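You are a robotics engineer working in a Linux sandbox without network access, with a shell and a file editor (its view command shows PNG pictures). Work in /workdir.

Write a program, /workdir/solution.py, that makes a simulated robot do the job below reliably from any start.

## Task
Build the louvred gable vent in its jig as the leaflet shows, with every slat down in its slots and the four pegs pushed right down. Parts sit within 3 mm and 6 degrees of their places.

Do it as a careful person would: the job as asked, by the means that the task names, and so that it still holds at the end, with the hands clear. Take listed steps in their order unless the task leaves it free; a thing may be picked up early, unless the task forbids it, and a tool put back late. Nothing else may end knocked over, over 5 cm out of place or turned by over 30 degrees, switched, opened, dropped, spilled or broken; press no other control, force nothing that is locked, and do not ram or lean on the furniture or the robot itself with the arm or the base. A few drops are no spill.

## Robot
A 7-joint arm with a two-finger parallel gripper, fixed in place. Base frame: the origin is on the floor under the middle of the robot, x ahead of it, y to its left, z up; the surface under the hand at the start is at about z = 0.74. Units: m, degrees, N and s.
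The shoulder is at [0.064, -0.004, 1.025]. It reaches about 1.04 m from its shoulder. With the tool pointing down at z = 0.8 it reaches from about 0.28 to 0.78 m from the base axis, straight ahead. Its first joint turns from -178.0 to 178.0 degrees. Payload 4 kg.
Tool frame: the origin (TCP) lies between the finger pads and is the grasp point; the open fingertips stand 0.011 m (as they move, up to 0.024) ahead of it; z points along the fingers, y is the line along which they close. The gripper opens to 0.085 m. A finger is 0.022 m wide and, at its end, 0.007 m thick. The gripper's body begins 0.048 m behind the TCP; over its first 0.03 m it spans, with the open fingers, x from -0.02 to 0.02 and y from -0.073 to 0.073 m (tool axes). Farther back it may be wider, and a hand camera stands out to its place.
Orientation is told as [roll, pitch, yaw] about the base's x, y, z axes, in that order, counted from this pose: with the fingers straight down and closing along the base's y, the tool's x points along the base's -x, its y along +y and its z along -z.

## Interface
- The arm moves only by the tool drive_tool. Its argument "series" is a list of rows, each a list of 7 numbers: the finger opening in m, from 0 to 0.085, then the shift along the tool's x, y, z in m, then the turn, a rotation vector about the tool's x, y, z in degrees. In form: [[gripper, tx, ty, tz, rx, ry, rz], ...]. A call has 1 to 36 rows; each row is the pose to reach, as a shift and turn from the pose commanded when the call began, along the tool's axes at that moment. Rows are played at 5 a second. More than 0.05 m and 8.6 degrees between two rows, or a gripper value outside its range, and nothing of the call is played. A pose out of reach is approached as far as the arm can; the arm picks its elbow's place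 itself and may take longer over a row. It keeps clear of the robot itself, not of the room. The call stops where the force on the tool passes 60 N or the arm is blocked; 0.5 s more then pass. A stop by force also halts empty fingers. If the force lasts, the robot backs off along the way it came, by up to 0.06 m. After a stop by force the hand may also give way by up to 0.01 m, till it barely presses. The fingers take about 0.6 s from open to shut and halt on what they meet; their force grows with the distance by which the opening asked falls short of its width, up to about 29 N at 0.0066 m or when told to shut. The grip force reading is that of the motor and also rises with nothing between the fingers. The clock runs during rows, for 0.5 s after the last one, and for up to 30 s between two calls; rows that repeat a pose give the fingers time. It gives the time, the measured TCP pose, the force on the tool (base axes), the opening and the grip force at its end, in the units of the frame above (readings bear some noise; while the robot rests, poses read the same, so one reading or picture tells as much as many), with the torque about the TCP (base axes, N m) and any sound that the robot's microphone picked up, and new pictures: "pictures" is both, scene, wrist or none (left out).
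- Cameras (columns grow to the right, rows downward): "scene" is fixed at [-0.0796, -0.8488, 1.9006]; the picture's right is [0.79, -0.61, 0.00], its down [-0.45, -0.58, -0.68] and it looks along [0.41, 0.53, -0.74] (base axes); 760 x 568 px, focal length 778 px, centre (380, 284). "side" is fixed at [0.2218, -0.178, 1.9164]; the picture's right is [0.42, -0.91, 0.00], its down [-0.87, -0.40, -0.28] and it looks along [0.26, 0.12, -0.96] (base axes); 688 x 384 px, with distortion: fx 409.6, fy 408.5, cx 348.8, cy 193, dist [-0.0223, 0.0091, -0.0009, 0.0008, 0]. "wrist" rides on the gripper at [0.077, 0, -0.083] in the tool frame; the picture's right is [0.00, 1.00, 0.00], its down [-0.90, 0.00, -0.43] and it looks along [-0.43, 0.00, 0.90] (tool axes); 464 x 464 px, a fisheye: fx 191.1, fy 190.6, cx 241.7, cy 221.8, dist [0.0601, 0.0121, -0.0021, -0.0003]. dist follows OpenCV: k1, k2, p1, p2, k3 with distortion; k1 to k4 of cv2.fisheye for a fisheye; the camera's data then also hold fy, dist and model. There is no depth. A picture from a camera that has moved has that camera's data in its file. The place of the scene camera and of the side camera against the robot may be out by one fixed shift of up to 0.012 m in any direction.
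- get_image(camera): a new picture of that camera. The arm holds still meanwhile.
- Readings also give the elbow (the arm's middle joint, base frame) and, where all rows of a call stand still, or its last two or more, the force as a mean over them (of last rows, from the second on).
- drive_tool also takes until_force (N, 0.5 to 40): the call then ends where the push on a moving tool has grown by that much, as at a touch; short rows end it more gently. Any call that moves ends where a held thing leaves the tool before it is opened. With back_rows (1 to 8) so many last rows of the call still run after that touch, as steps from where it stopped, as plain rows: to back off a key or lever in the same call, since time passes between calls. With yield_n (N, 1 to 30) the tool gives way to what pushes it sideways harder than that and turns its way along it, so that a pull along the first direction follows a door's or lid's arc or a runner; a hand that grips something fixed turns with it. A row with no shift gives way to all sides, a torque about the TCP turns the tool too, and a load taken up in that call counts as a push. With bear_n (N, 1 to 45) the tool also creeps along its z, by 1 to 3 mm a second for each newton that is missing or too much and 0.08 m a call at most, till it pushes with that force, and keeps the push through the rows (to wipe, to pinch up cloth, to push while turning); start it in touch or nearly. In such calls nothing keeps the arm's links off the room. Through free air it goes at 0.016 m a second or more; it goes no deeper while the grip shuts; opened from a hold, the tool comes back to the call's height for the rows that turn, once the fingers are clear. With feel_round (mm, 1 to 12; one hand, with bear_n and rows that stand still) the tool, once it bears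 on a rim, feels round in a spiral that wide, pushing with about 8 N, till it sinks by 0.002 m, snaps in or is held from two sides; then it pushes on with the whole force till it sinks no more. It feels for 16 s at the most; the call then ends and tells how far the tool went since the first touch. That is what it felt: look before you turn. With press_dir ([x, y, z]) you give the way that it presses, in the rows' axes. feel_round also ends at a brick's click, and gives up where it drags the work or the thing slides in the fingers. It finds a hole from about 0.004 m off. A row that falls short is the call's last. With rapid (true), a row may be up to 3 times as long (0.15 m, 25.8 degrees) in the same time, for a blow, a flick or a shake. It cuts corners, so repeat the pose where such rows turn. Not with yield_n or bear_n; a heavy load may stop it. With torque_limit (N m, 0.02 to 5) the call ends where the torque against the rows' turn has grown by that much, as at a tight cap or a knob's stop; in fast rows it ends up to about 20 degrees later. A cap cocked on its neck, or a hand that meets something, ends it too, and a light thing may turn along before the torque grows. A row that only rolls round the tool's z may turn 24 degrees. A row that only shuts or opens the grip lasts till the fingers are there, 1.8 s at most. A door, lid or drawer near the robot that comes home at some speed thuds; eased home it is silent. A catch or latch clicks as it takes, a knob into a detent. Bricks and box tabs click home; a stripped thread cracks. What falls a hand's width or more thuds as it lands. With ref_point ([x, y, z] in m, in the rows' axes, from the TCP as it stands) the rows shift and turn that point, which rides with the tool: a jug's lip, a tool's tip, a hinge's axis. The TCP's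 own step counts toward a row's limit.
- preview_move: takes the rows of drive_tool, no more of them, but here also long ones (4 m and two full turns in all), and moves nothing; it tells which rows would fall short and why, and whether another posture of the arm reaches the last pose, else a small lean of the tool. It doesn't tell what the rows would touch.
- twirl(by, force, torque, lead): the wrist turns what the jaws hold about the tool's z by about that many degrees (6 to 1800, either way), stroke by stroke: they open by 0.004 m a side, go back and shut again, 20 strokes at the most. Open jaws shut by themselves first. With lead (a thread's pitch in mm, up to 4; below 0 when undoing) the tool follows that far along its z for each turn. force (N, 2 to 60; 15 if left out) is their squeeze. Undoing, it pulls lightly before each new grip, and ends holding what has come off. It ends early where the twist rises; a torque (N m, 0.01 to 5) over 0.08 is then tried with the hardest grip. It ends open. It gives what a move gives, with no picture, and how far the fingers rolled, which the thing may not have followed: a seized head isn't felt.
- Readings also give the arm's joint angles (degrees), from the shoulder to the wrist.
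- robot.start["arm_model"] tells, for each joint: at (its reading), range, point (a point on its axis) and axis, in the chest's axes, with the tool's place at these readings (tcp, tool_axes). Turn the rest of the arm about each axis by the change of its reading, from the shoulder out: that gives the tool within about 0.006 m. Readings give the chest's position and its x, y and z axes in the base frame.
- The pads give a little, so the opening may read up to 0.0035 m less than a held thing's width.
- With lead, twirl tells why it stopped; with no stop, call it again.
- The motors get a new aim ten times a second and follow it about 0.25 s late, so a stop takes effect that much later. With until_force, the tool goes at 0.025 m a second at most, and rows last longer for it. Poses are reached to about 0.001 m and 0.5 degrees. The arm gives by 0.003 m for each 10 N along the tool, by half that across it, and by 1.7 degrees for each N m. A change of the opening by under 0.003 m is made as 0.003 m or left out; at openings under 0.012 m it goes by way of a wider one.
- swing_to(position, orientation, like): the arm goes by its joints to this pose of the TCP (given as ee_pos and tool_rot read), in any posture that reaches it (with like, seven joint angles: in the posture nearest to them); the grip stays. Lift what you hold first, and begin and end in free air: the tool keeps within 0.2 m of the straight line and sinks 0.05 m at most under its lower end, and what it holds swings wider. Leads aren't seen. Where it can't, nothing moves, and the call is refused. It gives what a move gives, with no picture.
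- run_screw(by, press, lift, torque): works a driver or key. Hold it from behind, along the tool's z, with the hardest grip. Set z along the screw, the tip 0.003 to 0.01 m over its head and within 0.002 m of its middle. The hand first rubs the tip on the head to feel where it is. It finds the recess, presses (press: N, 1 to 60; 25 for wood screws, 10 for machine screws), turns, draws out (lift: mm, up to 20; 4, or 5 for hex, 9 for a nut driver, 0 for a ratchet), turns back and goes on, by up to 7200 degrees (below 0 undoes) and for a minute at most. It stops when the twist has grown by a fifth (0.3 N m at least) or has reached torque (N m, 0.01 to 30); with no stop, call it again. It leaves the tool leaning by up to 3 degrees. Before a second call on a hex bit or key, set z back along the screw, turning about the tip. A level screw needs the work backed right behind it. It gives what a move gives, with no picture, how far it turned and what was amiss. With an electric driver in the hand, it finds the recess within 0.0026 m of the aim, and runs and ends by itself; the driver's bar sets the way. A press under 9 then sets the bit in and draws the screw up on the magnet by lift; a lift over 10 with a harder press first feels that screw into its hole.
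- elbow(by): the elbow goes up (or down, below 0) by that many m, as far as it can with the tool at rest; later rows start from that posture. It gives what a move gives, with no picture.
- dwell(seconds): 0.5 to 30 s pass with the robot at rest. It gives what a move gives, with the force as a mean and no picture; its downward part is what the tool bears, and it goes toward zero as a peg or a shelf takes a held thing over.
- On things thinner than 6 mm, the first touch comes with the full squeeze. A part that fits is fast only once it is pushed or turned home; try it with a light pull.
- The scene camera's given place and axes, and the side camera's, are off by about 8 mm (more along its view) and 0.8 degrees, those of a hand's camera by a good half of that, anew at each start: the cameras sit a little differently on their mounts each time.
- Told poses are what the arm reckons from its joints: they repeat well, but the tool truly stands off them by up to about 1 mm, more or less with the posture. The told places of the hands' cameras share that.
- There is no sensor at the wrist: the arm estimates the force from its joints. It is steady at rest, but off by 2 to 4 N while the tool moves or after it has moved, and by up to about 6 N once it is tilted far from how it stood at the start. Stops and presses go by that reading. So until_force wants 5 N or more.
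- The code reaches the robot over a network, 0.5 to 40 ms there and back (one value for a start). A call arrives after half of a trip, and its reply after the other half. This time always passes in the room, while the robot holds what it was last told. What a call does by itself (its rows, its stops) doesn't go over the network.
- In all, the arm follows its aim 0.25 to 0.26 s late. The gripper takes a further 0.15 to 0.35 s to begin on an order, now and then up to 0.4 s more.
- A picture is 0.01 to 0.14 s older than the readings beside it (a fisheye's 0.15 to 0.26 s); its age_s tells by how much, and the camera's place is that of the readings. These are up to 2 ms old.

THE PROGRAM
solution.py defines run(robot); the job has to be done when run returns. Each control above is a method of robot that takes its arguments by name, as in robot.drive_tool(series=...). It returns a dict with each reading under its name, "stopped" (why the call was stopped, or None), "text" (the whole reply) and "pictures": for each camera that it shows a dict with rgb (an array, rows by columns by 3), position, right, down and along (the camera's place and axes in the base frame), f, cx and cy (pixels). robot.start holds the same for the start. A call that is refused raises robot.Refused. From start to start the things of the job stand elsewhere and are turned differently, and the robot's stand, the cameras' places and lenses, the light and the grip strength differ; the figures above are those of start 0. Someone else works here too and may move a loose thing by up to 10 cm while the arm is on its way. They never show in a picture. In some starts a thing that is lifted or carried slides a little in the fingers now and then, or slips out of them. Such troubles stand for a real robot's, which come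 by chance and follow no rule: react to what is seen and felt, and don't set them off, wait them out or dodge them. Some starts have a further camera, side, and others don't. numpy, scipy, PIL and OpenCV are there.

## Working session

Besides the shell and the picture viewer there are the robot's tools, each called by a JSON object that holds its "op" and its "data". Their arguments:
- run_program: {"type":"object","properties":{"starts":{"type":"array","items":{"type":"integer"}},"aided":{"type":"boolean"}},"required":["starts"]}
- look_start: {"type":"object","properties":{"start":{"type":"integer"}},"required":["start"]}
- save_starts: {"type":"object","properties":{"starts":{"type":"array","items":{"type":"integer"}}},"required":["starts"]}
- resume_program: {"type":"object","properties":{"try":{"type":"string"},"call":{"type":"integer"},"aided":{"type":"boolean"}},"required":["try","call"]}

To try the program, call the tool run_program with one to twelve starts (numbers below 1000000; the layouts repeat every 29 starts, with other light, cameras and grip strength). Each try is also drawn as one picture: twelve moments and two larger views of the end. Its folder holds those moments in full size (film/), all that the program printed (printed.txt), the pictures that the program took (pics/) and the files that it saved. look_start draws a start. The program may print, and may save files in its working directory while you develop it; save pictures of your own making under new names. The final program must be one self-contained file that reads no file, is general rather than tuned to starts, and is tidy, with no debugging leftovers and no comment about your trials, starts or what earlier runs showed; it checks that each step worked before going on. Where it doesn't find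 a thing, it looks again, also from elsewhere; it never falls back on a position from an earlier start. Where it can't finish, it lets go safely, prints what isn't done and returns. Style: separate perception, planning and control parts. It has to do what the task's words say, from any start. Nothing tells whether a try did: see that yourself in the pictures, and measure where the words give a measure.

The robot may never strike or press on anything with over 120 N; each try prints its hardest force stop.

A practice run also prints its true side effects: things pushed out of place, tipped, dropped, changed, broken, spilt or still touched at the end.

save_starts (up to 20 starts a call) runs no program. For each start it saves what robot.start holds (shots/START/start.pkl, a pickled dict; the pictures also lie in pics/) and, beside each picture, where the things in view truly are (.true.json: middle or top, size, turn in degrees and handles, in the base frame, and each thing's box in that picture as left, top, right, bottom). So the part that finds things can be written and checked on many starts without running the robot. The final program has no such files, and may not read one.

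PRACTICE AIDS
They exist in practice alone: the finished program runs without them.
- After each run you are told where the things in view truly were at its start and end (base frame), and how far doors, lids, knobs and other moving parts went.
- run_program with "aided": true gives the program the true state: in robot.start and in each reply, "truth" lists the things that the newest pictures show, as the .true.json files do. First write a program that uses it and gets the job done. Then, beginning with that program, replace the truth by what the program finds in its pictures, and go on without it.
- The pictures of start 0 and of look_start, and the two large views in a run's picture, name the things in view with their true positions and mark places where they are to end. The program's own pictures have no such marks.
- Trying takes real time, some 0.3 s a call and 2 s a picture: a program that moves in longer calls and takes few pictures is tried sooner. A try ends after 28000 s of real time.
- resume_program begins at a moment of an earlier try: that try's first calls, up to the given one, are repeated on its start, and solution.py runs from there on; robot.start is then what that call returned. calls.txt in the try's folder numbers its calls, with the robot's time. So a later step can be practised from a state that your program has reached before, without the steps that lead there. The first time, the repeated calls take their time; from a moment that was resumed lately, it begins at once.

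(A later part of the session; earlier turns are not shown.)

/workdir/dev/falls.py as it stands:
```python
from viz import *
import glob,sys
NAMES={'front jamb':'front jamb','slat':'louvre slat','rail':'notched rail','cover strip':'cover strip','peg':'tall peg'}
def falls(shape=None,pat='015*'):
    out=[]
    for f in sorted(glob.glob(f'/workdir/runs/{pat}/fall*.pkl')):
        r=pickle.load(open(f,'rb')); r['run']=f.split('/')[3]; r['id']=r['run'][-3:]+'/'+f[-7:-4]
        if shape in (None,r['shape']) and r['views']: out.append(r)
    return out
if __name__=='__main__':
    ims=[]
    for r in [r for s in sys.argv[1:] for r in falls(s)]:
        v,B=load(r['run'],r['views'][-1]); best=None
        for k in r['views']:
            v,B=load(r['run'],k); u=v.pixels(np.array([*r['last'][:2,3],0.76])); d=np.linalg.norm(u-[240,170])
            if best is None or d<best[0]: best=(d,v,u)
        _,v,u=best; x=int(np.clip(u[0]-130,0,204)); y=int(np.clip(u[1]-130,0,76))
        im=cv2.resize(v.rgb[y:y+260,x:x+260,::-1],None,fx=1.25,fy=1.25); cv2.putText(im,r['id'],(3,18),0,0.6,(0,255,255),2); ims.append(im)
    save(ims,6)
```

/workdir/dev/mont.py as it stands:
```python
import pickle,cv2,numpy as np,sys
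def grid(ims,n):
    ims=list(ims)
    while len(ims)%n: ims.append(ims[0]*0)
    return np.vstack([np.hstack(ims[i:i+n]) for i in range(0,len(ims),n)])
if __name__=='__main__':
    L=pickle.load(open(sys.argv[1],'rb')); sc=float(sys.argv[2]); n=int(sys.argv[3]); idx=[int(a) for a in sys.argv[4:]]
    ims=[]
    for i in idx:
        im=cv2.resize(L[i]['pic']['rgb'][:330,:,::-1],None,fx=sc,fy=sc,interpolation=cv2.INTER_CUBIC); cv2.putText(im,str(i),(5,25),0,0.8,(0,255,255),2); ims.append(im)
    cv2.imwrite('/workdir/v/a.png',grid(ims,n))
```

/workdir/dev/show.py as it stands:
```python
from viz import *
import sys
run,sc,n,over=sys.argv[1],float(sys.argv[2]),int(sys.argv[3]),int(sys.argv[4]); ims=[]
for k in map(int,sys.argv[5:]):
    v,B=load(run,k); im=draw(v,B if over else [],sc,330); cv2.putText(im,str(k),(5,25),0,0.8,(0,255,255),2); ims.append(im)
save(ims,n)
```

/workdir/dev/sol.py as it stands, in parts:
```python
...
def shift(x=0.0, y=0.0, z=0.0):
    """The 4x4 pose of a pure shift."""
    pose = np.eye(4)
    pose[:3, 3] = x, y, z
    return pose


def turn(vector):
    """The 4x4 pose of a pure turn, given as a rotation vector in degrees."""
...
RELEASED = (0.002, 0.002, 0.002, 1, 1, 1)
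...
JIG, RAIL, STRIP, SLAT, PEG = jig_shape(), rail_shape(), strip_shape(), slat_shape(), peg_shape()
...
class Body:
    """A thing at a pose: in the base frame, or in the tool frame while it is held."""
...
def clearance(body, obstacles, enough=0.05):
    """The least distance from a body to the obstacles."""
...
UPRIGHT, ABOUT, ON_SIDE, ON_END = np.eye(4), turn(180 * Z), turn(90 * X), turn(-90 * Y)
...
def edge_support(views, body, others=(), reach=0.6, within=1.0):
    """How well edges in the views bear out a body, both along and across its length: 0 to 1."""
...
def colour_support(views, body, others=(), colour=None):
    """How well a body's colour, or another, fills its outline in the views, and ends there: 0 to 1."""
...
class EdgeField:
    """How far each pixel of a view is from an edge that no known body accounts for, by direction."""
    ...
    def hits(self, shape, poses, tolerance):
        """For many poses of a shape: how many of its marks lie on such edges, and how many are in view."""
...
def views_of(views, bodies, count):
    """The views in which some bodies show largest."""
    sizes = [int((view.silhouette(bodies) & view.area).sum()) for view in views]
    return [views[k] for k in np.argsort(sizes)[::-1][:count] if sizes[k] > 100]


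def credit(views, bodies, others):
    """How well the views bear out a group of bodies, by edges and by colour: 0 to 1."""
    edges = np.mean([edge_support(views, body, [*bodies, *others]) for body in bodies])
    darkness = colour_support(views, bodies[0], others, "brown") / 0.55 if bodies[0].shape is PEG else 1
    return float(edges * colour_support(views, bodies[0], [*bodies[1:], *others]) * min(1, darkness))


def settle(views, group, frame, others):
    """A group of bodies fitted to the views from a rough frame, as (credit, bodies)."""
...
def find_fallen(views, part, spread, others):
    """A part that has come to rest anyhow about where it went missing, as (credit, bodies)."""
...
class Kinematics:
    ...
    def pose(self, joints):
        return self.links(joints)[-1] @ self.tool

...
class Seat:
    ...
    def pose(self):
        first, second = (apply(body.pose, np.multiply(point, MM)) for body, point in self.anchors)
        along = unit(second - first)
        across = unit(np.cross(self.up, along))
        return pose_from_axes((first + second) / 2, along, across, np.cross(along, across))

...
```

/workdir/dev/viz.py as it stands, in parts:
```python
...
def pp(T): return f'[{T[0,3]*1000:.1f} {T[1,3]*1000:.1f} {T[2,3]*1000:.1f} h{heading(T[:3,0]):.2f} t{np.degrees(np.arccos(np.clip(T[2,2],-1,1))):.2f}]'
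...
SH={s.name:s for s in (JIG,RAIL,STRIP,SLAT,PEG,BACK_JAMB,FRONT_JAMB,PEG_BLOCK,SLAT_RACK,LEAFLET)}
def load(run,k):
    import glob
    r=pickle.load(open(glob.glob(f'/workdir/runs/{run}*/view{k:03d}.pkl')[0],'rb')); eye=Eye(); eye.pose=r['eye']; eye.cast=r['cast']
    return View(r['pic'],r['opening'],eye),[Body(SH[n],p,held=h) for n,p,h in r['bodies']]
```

View /workdir/v/a.png

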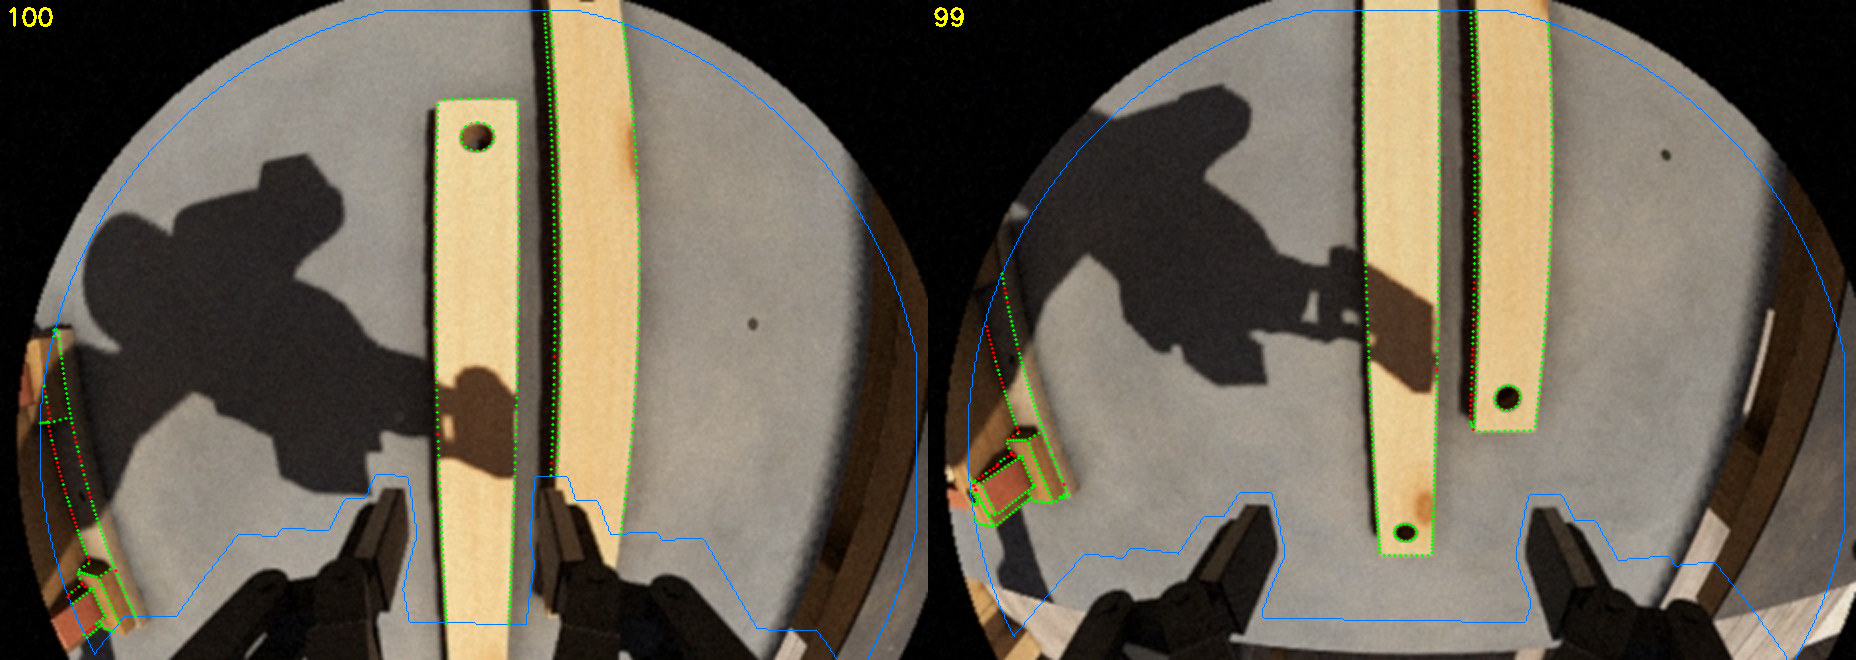

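```bash
cd /workdir/dev; python3 show.py 019_start102 2 2 0 36 37 38 39; cat t36.py | head -60; cat t55.py | head -50
```

```text
from falls import *
import time
from multiprocessing import Pool
def one(run):
    out=[]; extra=[]
    for r in falls(None,run):
        VB=[load(r['run'],k) for k in r['views']]; views=[v for v,_ in VB]; shape=SH[r['shape']]; others=[b for b in VB[0][1] if not b.held]
        for e in list(extra):
            f=Body(e.shape,e.pose); o=[b for b in others+extra if b is not e]; fit(views,[Unknown(f,RELEASED)],[f],o,(3,2,1.5,1))
            if edge_support(views,f,o)>0.6: e.pose=f.pose
        others=others+extra
        for o in list(others):
            if o.shape in (RAIL,STRIP,SLAT,PEG) and np.linalg.norm((o.centre-r['last'][:3,3])[:2])<0.15 and not any(np.linalg.norm(o.centre-t['centre'])<0.004 for t in r['truth']) and edge_support(views,o,others)<0.5: others.remove(o)
        if ONLY and r['shape'] not in ONLY: continue
        part=Body(shape,r['origin'],{SLAT:IN_RACK,PEG:IN_HOLE}.get(shape,LYING)); part.lost_at=r['last']; part.holder=next((o for o in others if o.shape is {SLAT:SLAT_RACK,PEG:PEG_BLOCK}.get(shape)),None)
        t0=time.process_time(); c,b=find_part(views,part,r['last'][:3,3],0.35,others); dt=time.process_time()-t0; b=b[0]
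        T=[t for t in r['truth'] if t['name']==NAMES[r['shape']] and all(np.linalg.norm(o.centre-t['centre'])>0.006 for o in others if o.shape is shape)]
        t=min(T,key=lambda t:np.linalg.norm(b.centre-t['centre'])) if T else None
        err=np.linalg.norm(b.centre-t['centre'])*1000 if t else -1; tilt=np.degrees(np.arccos(np.clip(b.pose[2,2],-1,1)))
        out.append(f"{r['id']} {r['shape'][:5]:5s} c{c:.2f} err {err:.1f} z{(b.centre[2]-TABLE_Z)*1000:.1f} tilt {tilt:.0f}/{t and t.get('tilt')} {'L' if b.freedom==LYING else 'R' if b.freedom==RELEASED else 'o'}{'H' if b.holder else ''} {dt:.0f}s"+(' <<<<' if not 0<=err<3 else ''))
        if 0<=err<3: extra.append(b); c2,b2=find_part(views,part,r['last'][:3,3],0.35,others+[b]); out[-1]+=f' false {c2:.2f}'
        r['found']=b.pose if 0<=err<3 else None; r['others']=[(o.shape.name,o.pose) for o in others]
        pickle.dump({k:r[k] for k in ('id','shape','found','others','run','views','origin')},open(f"/workdir/dev/found/{r['id'].replace('/','_')}.pkl",'wb'))
    return out
ONLY=[a for a in sys.argv[1:] if not a.isdigit()]
if __name__=='__main__':
    cv2.setNumThreads(1)
    with Pool(2) as p:
        for o in p.imap(one,[f'015_start{s}' for s in ([a for a in sys.argv[1:] if a.isdigit()] or (100,101,102,103,104,105,107,108,109,110))]): print('\n'.join(o),flush=True)
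from plan import *
from viz import load,pp
def bench_from(run,k):
    v,B=load(run,k); b=Bench(); b.missing=[]
    b.fixtures=[x for x in B if x.shape in (JIG,LEAFLET)]; b.jig=b.fixtures[0]; b.seated=[x for x in B if x.shape is BACK_JAMB]; b.loose=[x for x in B if x not in b.fixtures+b.seated and not x.held]
    return b
if __name__=='__main__':
    K=Kinematics(pickle.load(open('/workdir/shots/13/start.pkl','rb'))); b=bench_from('017_start100',30); part=b.parts(FRONT_JAMB)[0]; part.astray=True
    b.vacated=placed([resting(FRONT_JAMB)],on_table(0.3778,-0.0518,-99.19)); seat=next(seats(b)); rest=b.bodies(part)
    T=usable_holds(plan_taking,K,part,rest); S=usable_holds(plan_seating,K,seat,rest); print(len(T),len(S))
    for place in parking_places(b,part):
        f=plan_grasp(K,part,Parking(place),rest,T); s=plan_grasp(K,place,seat,rest,S)
        if f or s: print(pp(place.pose),place.pose[:3,2].round(1),f and round(f.cost,1),s and round(s.cost,1),f and s and bool(route(K,f.hold.clear_of(place.pose@f.seated),s.hold.clear_of(place.pose@s.taken),s.opening,None,rest+[place])))
```

View /workdir/v/a.png

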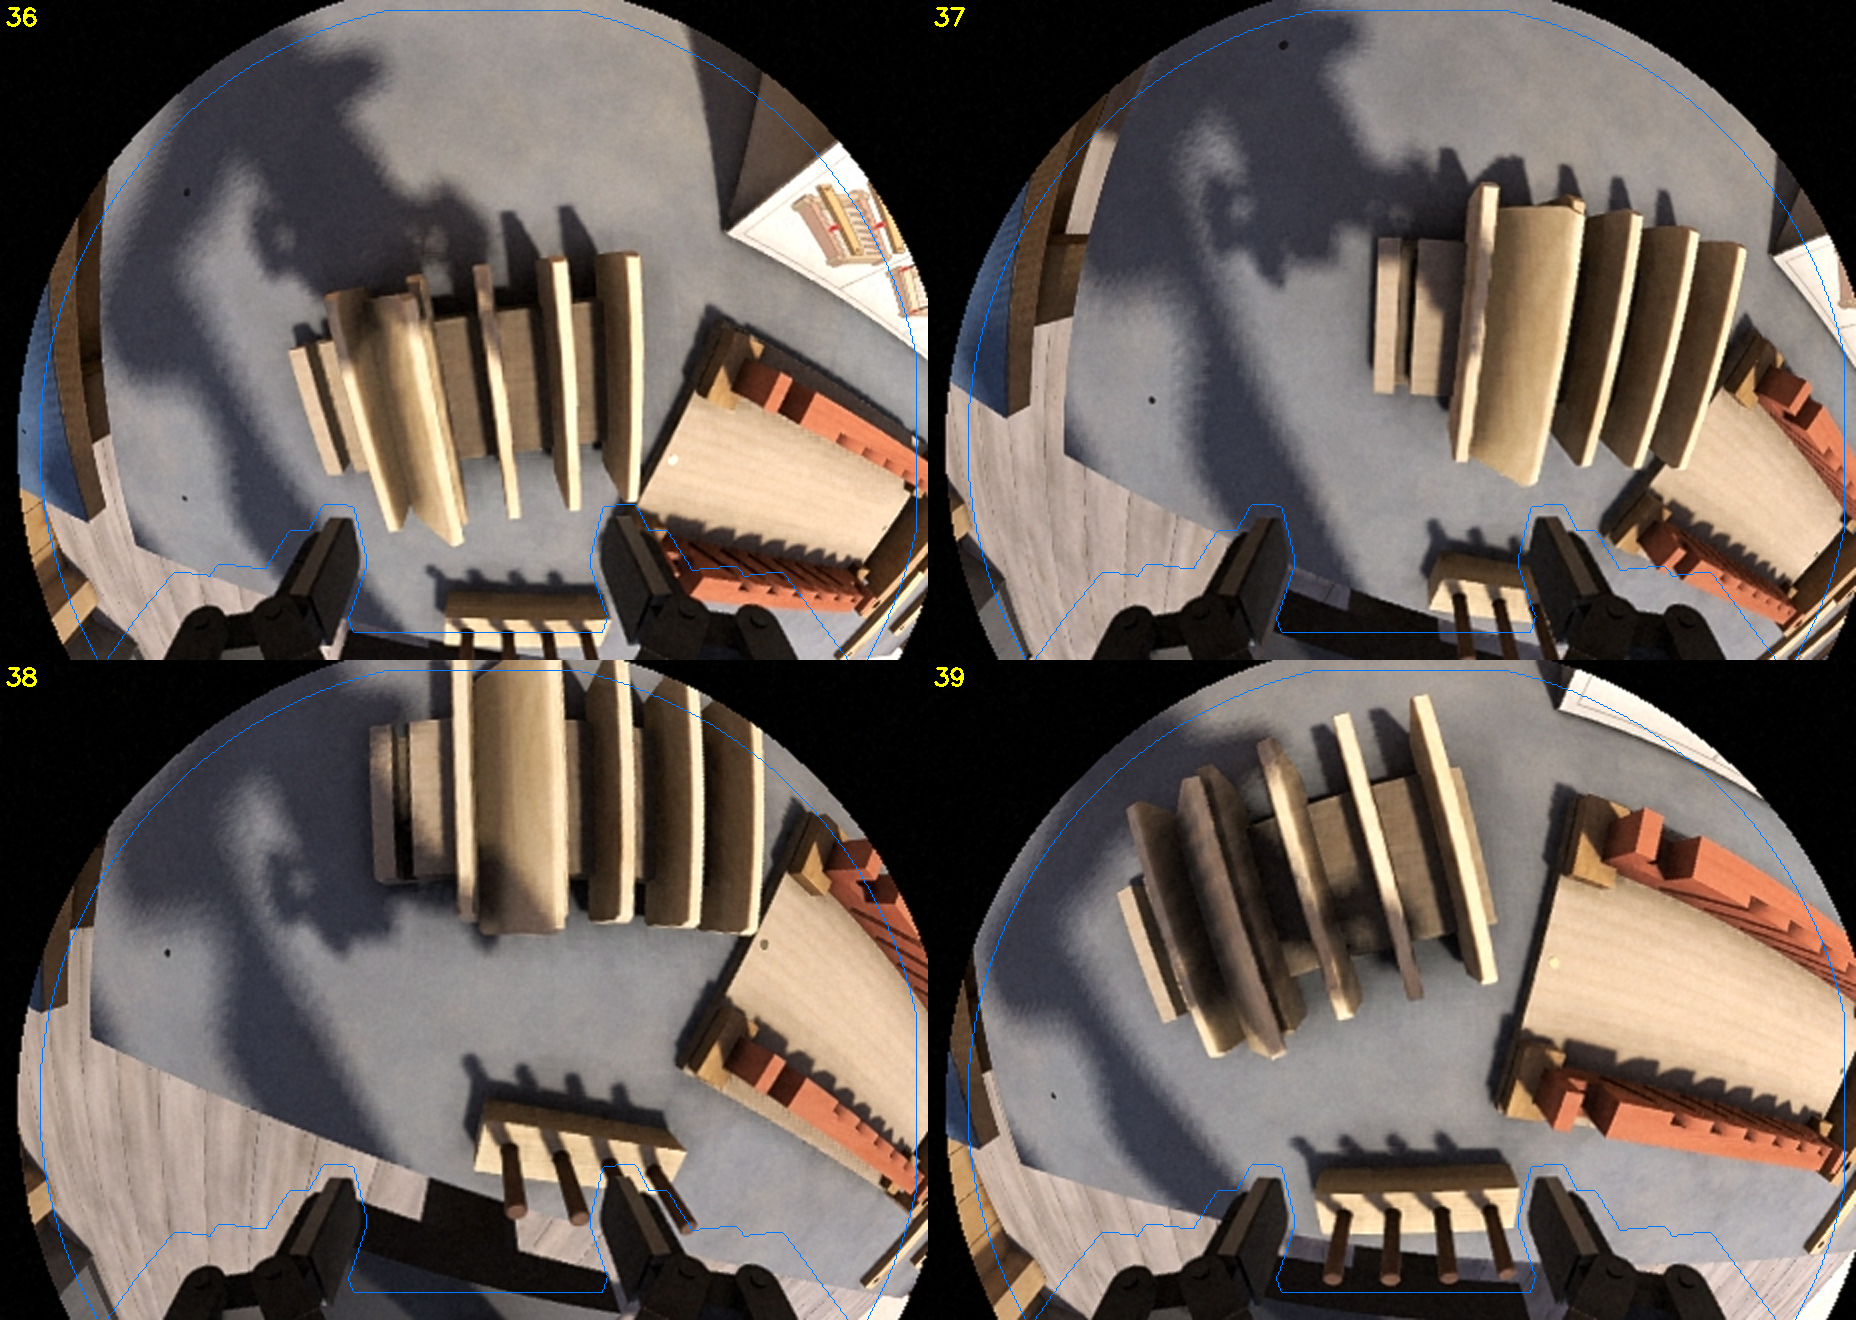

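```bash
cd /workdir/dev; cat falls.py; cat > t58.py <<'E'
from viz import *
import re,sys,glob,time
def true_poses(t):
    out=[]
    for yaw in (t['yaw'],t['yaw']+90):
        for s in (-1,1):
            for ax in (X,Y): out.append(shift(*t['centre'])@turn(yaw*Z)@turn(s*t.get('tilt',0)*ax))
    return out
for run,ks in (('019_start102',range(36,40)),('019_start100',range(47,51)),('019_start104',range(46,50))):
    VB=[load(run,k) for k in ks]; views=[v for v,_ in VB]; others=[b for b in VB[0][1] if not b.held]
    truth=pickle.load(open(f'/workdir/runs/{run}/view{ks[-1]:03d}.pkl','rb'))['truth']
    S=[t for t in truth if t['name']=='louvre slat']
    for t in S: print(t['centre'],t['yaw'],t['tilt'], min((round(np.linalg.norm(o.centre-t['centre'])*1000,1),pp(o.pose)) for o in others if o.shape is SLAT))
    t=[t for t in S if 20<t['tilt']%90<70 and t['centre'][2]>0.785][0]
    r=[settle(views,[Body(SLAT,p,RELEASED)],UPRIGHT,others) for p in true_poses(t)]; c,(b,)=max(r,key=lambda x:x[0])
    print(run,'credit',c,pp(b.pose),'edge',edge_support(views,b,others),'col',colour_support(views,b,others),'room',clearance(b,others)*1000)
    print('strange', sum(EdgeField(v,others).hits(SLAT,b.pose[None],1.5) for v in views).T)
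E
OMP_NUM_THREADS=1 python3 t58.py; sed -n '/c98 v35/,/c107 v39   find_part/p' ../runs/019_start102/notes.txt | cut -c1-120
```

```text
from viz import *
import glob,sys
NAMES={'front jamb':'front jamb','slat':'louvre slat','rail':'notched rail','cover strip':'cover strip','peg':'tall peg'}
def falls(shape=None,pat='015*'):
    out=[]
    for f in sorted(glob.glob(f'/workdir/runs/{pat}/fall*.pkl')):
        r=pickle.load(open(f,'rb')); r['run']=f.split('/')[3]; r['id']=r['run'][-3:]+'/'+f[-7:-4]
        if shape in (None,r['shape']) and r['views']: out.append(r)
    return out
if __name__=='__main__':
    ims=[]
    for r in [r for s in sys.argv[1:] for r in falls(s)]:
        v,B=load(r['run'],r['views'][-1]); best=None
        for k in r['views']:
            v,B=load(r['run'],k); u=v.pixels(np.array([*r['last'][:2,3],0.76])); d=np.linalg.norm(u-[240,170])
            if best is None or d<best[0]: best=(d,v,u)
        _,v,u=best; x=int(np.clip(u[0]-130,0,204)); y=int(np.clip(u[1]-130,0,76))
        im=cv2.resize(v.rgb[y:y+260,x:x+260,::-1],None,fx=1.25,fy=1.25); cv2.putText(im,r['id'],(3,18),0,0.6,(0,255,255),2); ims.append(im)
    save(ims,6)
[0.525, 0.177, 0.79] -66.0 37 (np.float64(21.4), '[538.1 167.6 775.9 h-155.52 t0.01]')
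[0.522, 0.202, 0.776] -66.0 2 (np.float64(1.9), '[523.1 200.5 776.0 h-155.45 t0.03]')
[0.538, 0.166, 0.776] -66.0 5 (np.float64(1.6), '[538.1 167.6 775.9 h-155.52 t0.01]')
[0.552, 0.135, 0.776] -66.0 0 (np.float64(1.5), '[553.5 135.2 775.9 h-155.45 t0.06]')
[0.567, 0.102, 0.776] -66.0 0 (np.float64(1.6), '[568.5 102.3 775.8 h-155.50 t0.04]')
[0.582, 0.069, 0.776] -66.0 0 (np.float64(1.8), '[583.7 69.7 775.9 h-155.55 t0.04]')
019_start102 credit 0.338541452403224 [524.8 177.2 790.2 h24.55 t35.70] edge 0.9028556826159879 col 0.920771497447837 room -3.778304695433547
strange [[46.08 94.13]]
[0.677, 0.424, 0.776] -118.0 0 (np.float64(1.0), '[676.6 423.1 775.8 h151.98 t0.01]')
[0.66, 0.392, 0.776] -118.0 0 (np.float64(0.6), '[659.5 392.2 775.7 h151.34 t0.05]')
[0.537, 0.069, 0.777] 90.0 45 (np.float64(2.4), '[535.0 68.4 778.1 h0.31 t45.00]')
[0.624, 0.264, 0.79] -118.0 37 (np.float64(33.6), '[593.6 263.8 775.7 h151.91 t0.01]')
[0.611, 0.298, 0.776] -118.0 4 (np.float64(2.4), '[610.0 295.9 775.7 h152.42 t0.05]')
[0.591, 0.264, 0.776] -118.0 5 (np.float64(2.6), '[593.6 263.8 775.7 h151.91 t0.01]')
019_start100 credit 0.2757183225544364 [623.8 264.2 789.9 h-27.75 t35.73] edge 0.8824775783139087 col 0.8222719315265531 room -3.8600974195488194
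strange [[ 53.01 102.22]]
[0.25, 0.693, 0.776] -44.0 0 (np.float64(3.5), '[253.4 693.4 775.6 h-135.80 t0.11]')
[0.276, 0.667, 0.776] -44.0 0 (np.float64(2.5), '[278.4 667.4 775.4 h-135.92 t0.08]')
[0.436, 0.463, 0.777] -45.0 45 (np.float64(1.1), '[435.7 462.9 778.1 h44.82 t45.01]')
[0.362, 0.569, 0.79] -44.0 37 (np.float64(22.4), '[378.4 563.7 775.8 h-136.00 t0.08]')
[0.352, 0.593, 0.776] -44.0 4 (np.float64(3.7), '[353.3 589.5 775.6 h-135.98 t0.11]')
[0.381, 0.566, 0.776] -44.0 5 (np.float64(3.5), '[378.4 563.7 775.8 h-136.00 t0.08]')
019_start104 credit 0.25308258608826 [362.5 568.5 791.1 h45.40 t36.06] edge 0.8137799536476635 col 0.8292301475457163 room -3.8748732558168095
strange [[47.93 84.21]]
c98 v35 DROPPED at row 7 [530.4 159.9 901.0 h19.60 t171.79]
c98 v35 TROUBLE dropped for practice | None
c107 v39   confirm slat rack 4 0.862 [0.5 0.2 -0.2 | -0.00 -0.00 -0.05]
c107 v39   confirm slat 4 0.603 [0.2 -0.8 0.5 | 0.01 -0.03 -0.21]
c107 v39   find_part slat 0.282 [536.3 160.6 768.0 h24.50 t0.09] last [507.4 232.6 775.9 h24.70 t0.01]
```

```bash
cd /workdir/dev; cat > t59.py <<'E'
# strange-edge share of true and false finds
from falls import *
import time,re
from multiprocessing import Pool
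def share(views,b,others):
    near=views_of(views,[b],4); f,s=sum(EdgeField(v,others).hits(b.shape,b.pose[None],1.5) for v in near)[:,0]; return f/(s+15)
def one(f):
    r=pickle.load(open(f,'rb')); shape=SH[r['shape']]
    if r['found'] is None: return ''
    views=[load(r['run'],k)[0] for k in r['views']]; others=[Body(SH[n],p) for n,p in r['others']]; b=Body(shape,r['found'])
    out=f"{r['id']} {r['shape'][:5]:5s} true c{credit(views_of(views,[b],4),[b],others):.2f} s{share(views,b,others):.2f}"
    part=Body(shape,r['origin']); part.lost_at=r['found']
    c,(p,)=find_fallen(views,part,0.058,others+[b])
    return out+f"   false c{c:.2f} s{share(views,p,others+[b]):.2f}"
if __name__=='__main__':
    cv2.setNumThreads(1)
    with Pool(2) as p: R=[o for o in p.map(one,sorted(glob.glob('found/*.pkl')),1) if o]
    print('\n'.join(sorted(R,key=lambda s:s.split()[1])))
E
ls found | wc -l; OMP_NUM_THREADS=1 timeout 570 python3 t59.py
```

```text
68
100/041 cover true c0.61 s0.62   false c0.00 s0.30
102/053 cover true c0.97 s0.72   false c0.31 s0.27
103/041 cover true c0.92 s0.68   false c0.22 s0.10
104/053 cover true c0.94 s0.67   false c0.30 s0.31
107/053 cover true c0.94 s0.70   false c0.37 s0.29
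108/053 cover true c0.96 s0.71   false c0.28 s0.25
109/047 cover true c0.95 s0.69   false c0.32 s0.27
110/053 cover true c0.89 s0.76   false c0.33 s0.37
100/018 front true c0.89 s0.67   false c0.21 s0.16
101/018 front true c0.90 s0.67   false c0.30 s0.30
102/018 front true c0.93 s0.67   false c0.39 s0.12
103/018 front true c0.78 s0.60   false c0.00 s0.27
104/018 front true c0.89 s0.66   false c0.22 s0.21
105/018 front true c0.91 s0.62   false c0.37 s0.20
107/018 front true c0.92 s0.66   false c0.22 s0.13
108/018 front true c0.87 s0.67   false c0.00 s0.27
109/018 front true c0.94 s0.63   false c0.21 s0.15
110/018 front true c0.90 s0.61   false c0.26 s0.13
100/048 peg   true c0.63 s0.51   false c0.27 s0.46
100/055 peg   true c0.78 s0.46   false c0.25 s0.46
101/055 peg   true c0.71 s0.60   false c0.31 s0.40
102/060 peg   true c0.71 s0.51   false c0.43 s0.39
102/067 peg   true c0.75 s0.62   false c0.48 s0.28
103/048 peg   true c0.60 s0.42   false c0.25 s0.32
103/055 peg   true c0.52 s0.45   false c0.28 s0.25
104/060 peg   true c0.70 s0.57   false c0.23 s0.32
104/067 peg   true c0.73 s0.49   false c0.43 s0.29
107/060 peg   true c0.70 s0.64   false c0.28 s0.42
107/067 peg   true c0.71 s0.51   false c0.07 s0.18
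108/060 peg   true c0.71 s0.58   false c0.32 s0.38
109/054 peg   true c0.77 s0.59   false c0.63 s0.28
109/061 peg   true c0.83 s0.52   false c0.37 s0.34
110/060 peg   true c0.70 s0.57   false c0.38 s0.47
110/067 peg   true c0.35 s0.43   false c0.24 s0.52
100/027 rail  true c0.80 s0.66   false c0.18 s0.13
100/034 rail  true c0.77 s0.65   false c0.31 s0.18
101/039 rail  true c0.92 s0.67   false c0.39 s0.17
101/046 rail  true c0.73 s0.67   false c0.61 s0.43
102/039 rail  true c0.91 s0.69   false c0.42 s0.19
102/046 rail  true c0.80 s0.50   false c0.47 s0.32
103/034 rail  true c0.71 s0.70   false c0.65 s0.43
104/046 rail  true c0.92 s0.67   false c0.30 s0.29
107/039 rail  true c0.84 s0.70   false c0.15 s0.18
107/046 rail  true c0.79 s0.64   false c0.26 s0.16
108/039 rail  true c0.80 s0.66   false c0.47 s0.39
108/046 rail  true c0.95 s0.71   false c0.23 s0.34
109/039 rail  true c0.94 s0.66   false c0.93 s0.74
110/039 rail  true c0.93 s0.64   false c0.00 s0.29
110/046 rail  true c0.88 s0.66   false c0.00 s0.35
101/025 slat  true c0.75 s0.56   false c0.46 s0.43
101/032 slat  true c0.66 s0.52   false c0.50 s0.39
102/025 slat  true c0.81 s0.56   false c0.26 s0.35
104/025 slat  true c0.73 s0.55   false c0.41 s0.42
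104/032 slat  true c0.75 s0.61   false c0.32 s0.43
105/025 slat  true c0.75 s0.63   false c0.43 s0.36
107/025 slat  true c0.75 s0.64   false c0.38 s0.39
107/032 slat  true c0.88 s0.63   false c0.35 s0.32
108/025 slat  true c0.83 s0.73   false c0.32 s0.50
108/032 slat  true c0.76 s0.64   false c0.64 s0.14
109/025 slat  true c0.77 s0.61   false c0.17 s0.32
109/032 slat  true c0.91 s0.77   false c0.41 s0.47
110/025 slat  true c0.67 s0.63   false c0.27 s0.24
110/032 slat  true c0.62 s0.62   false c0.18 s0.16
```

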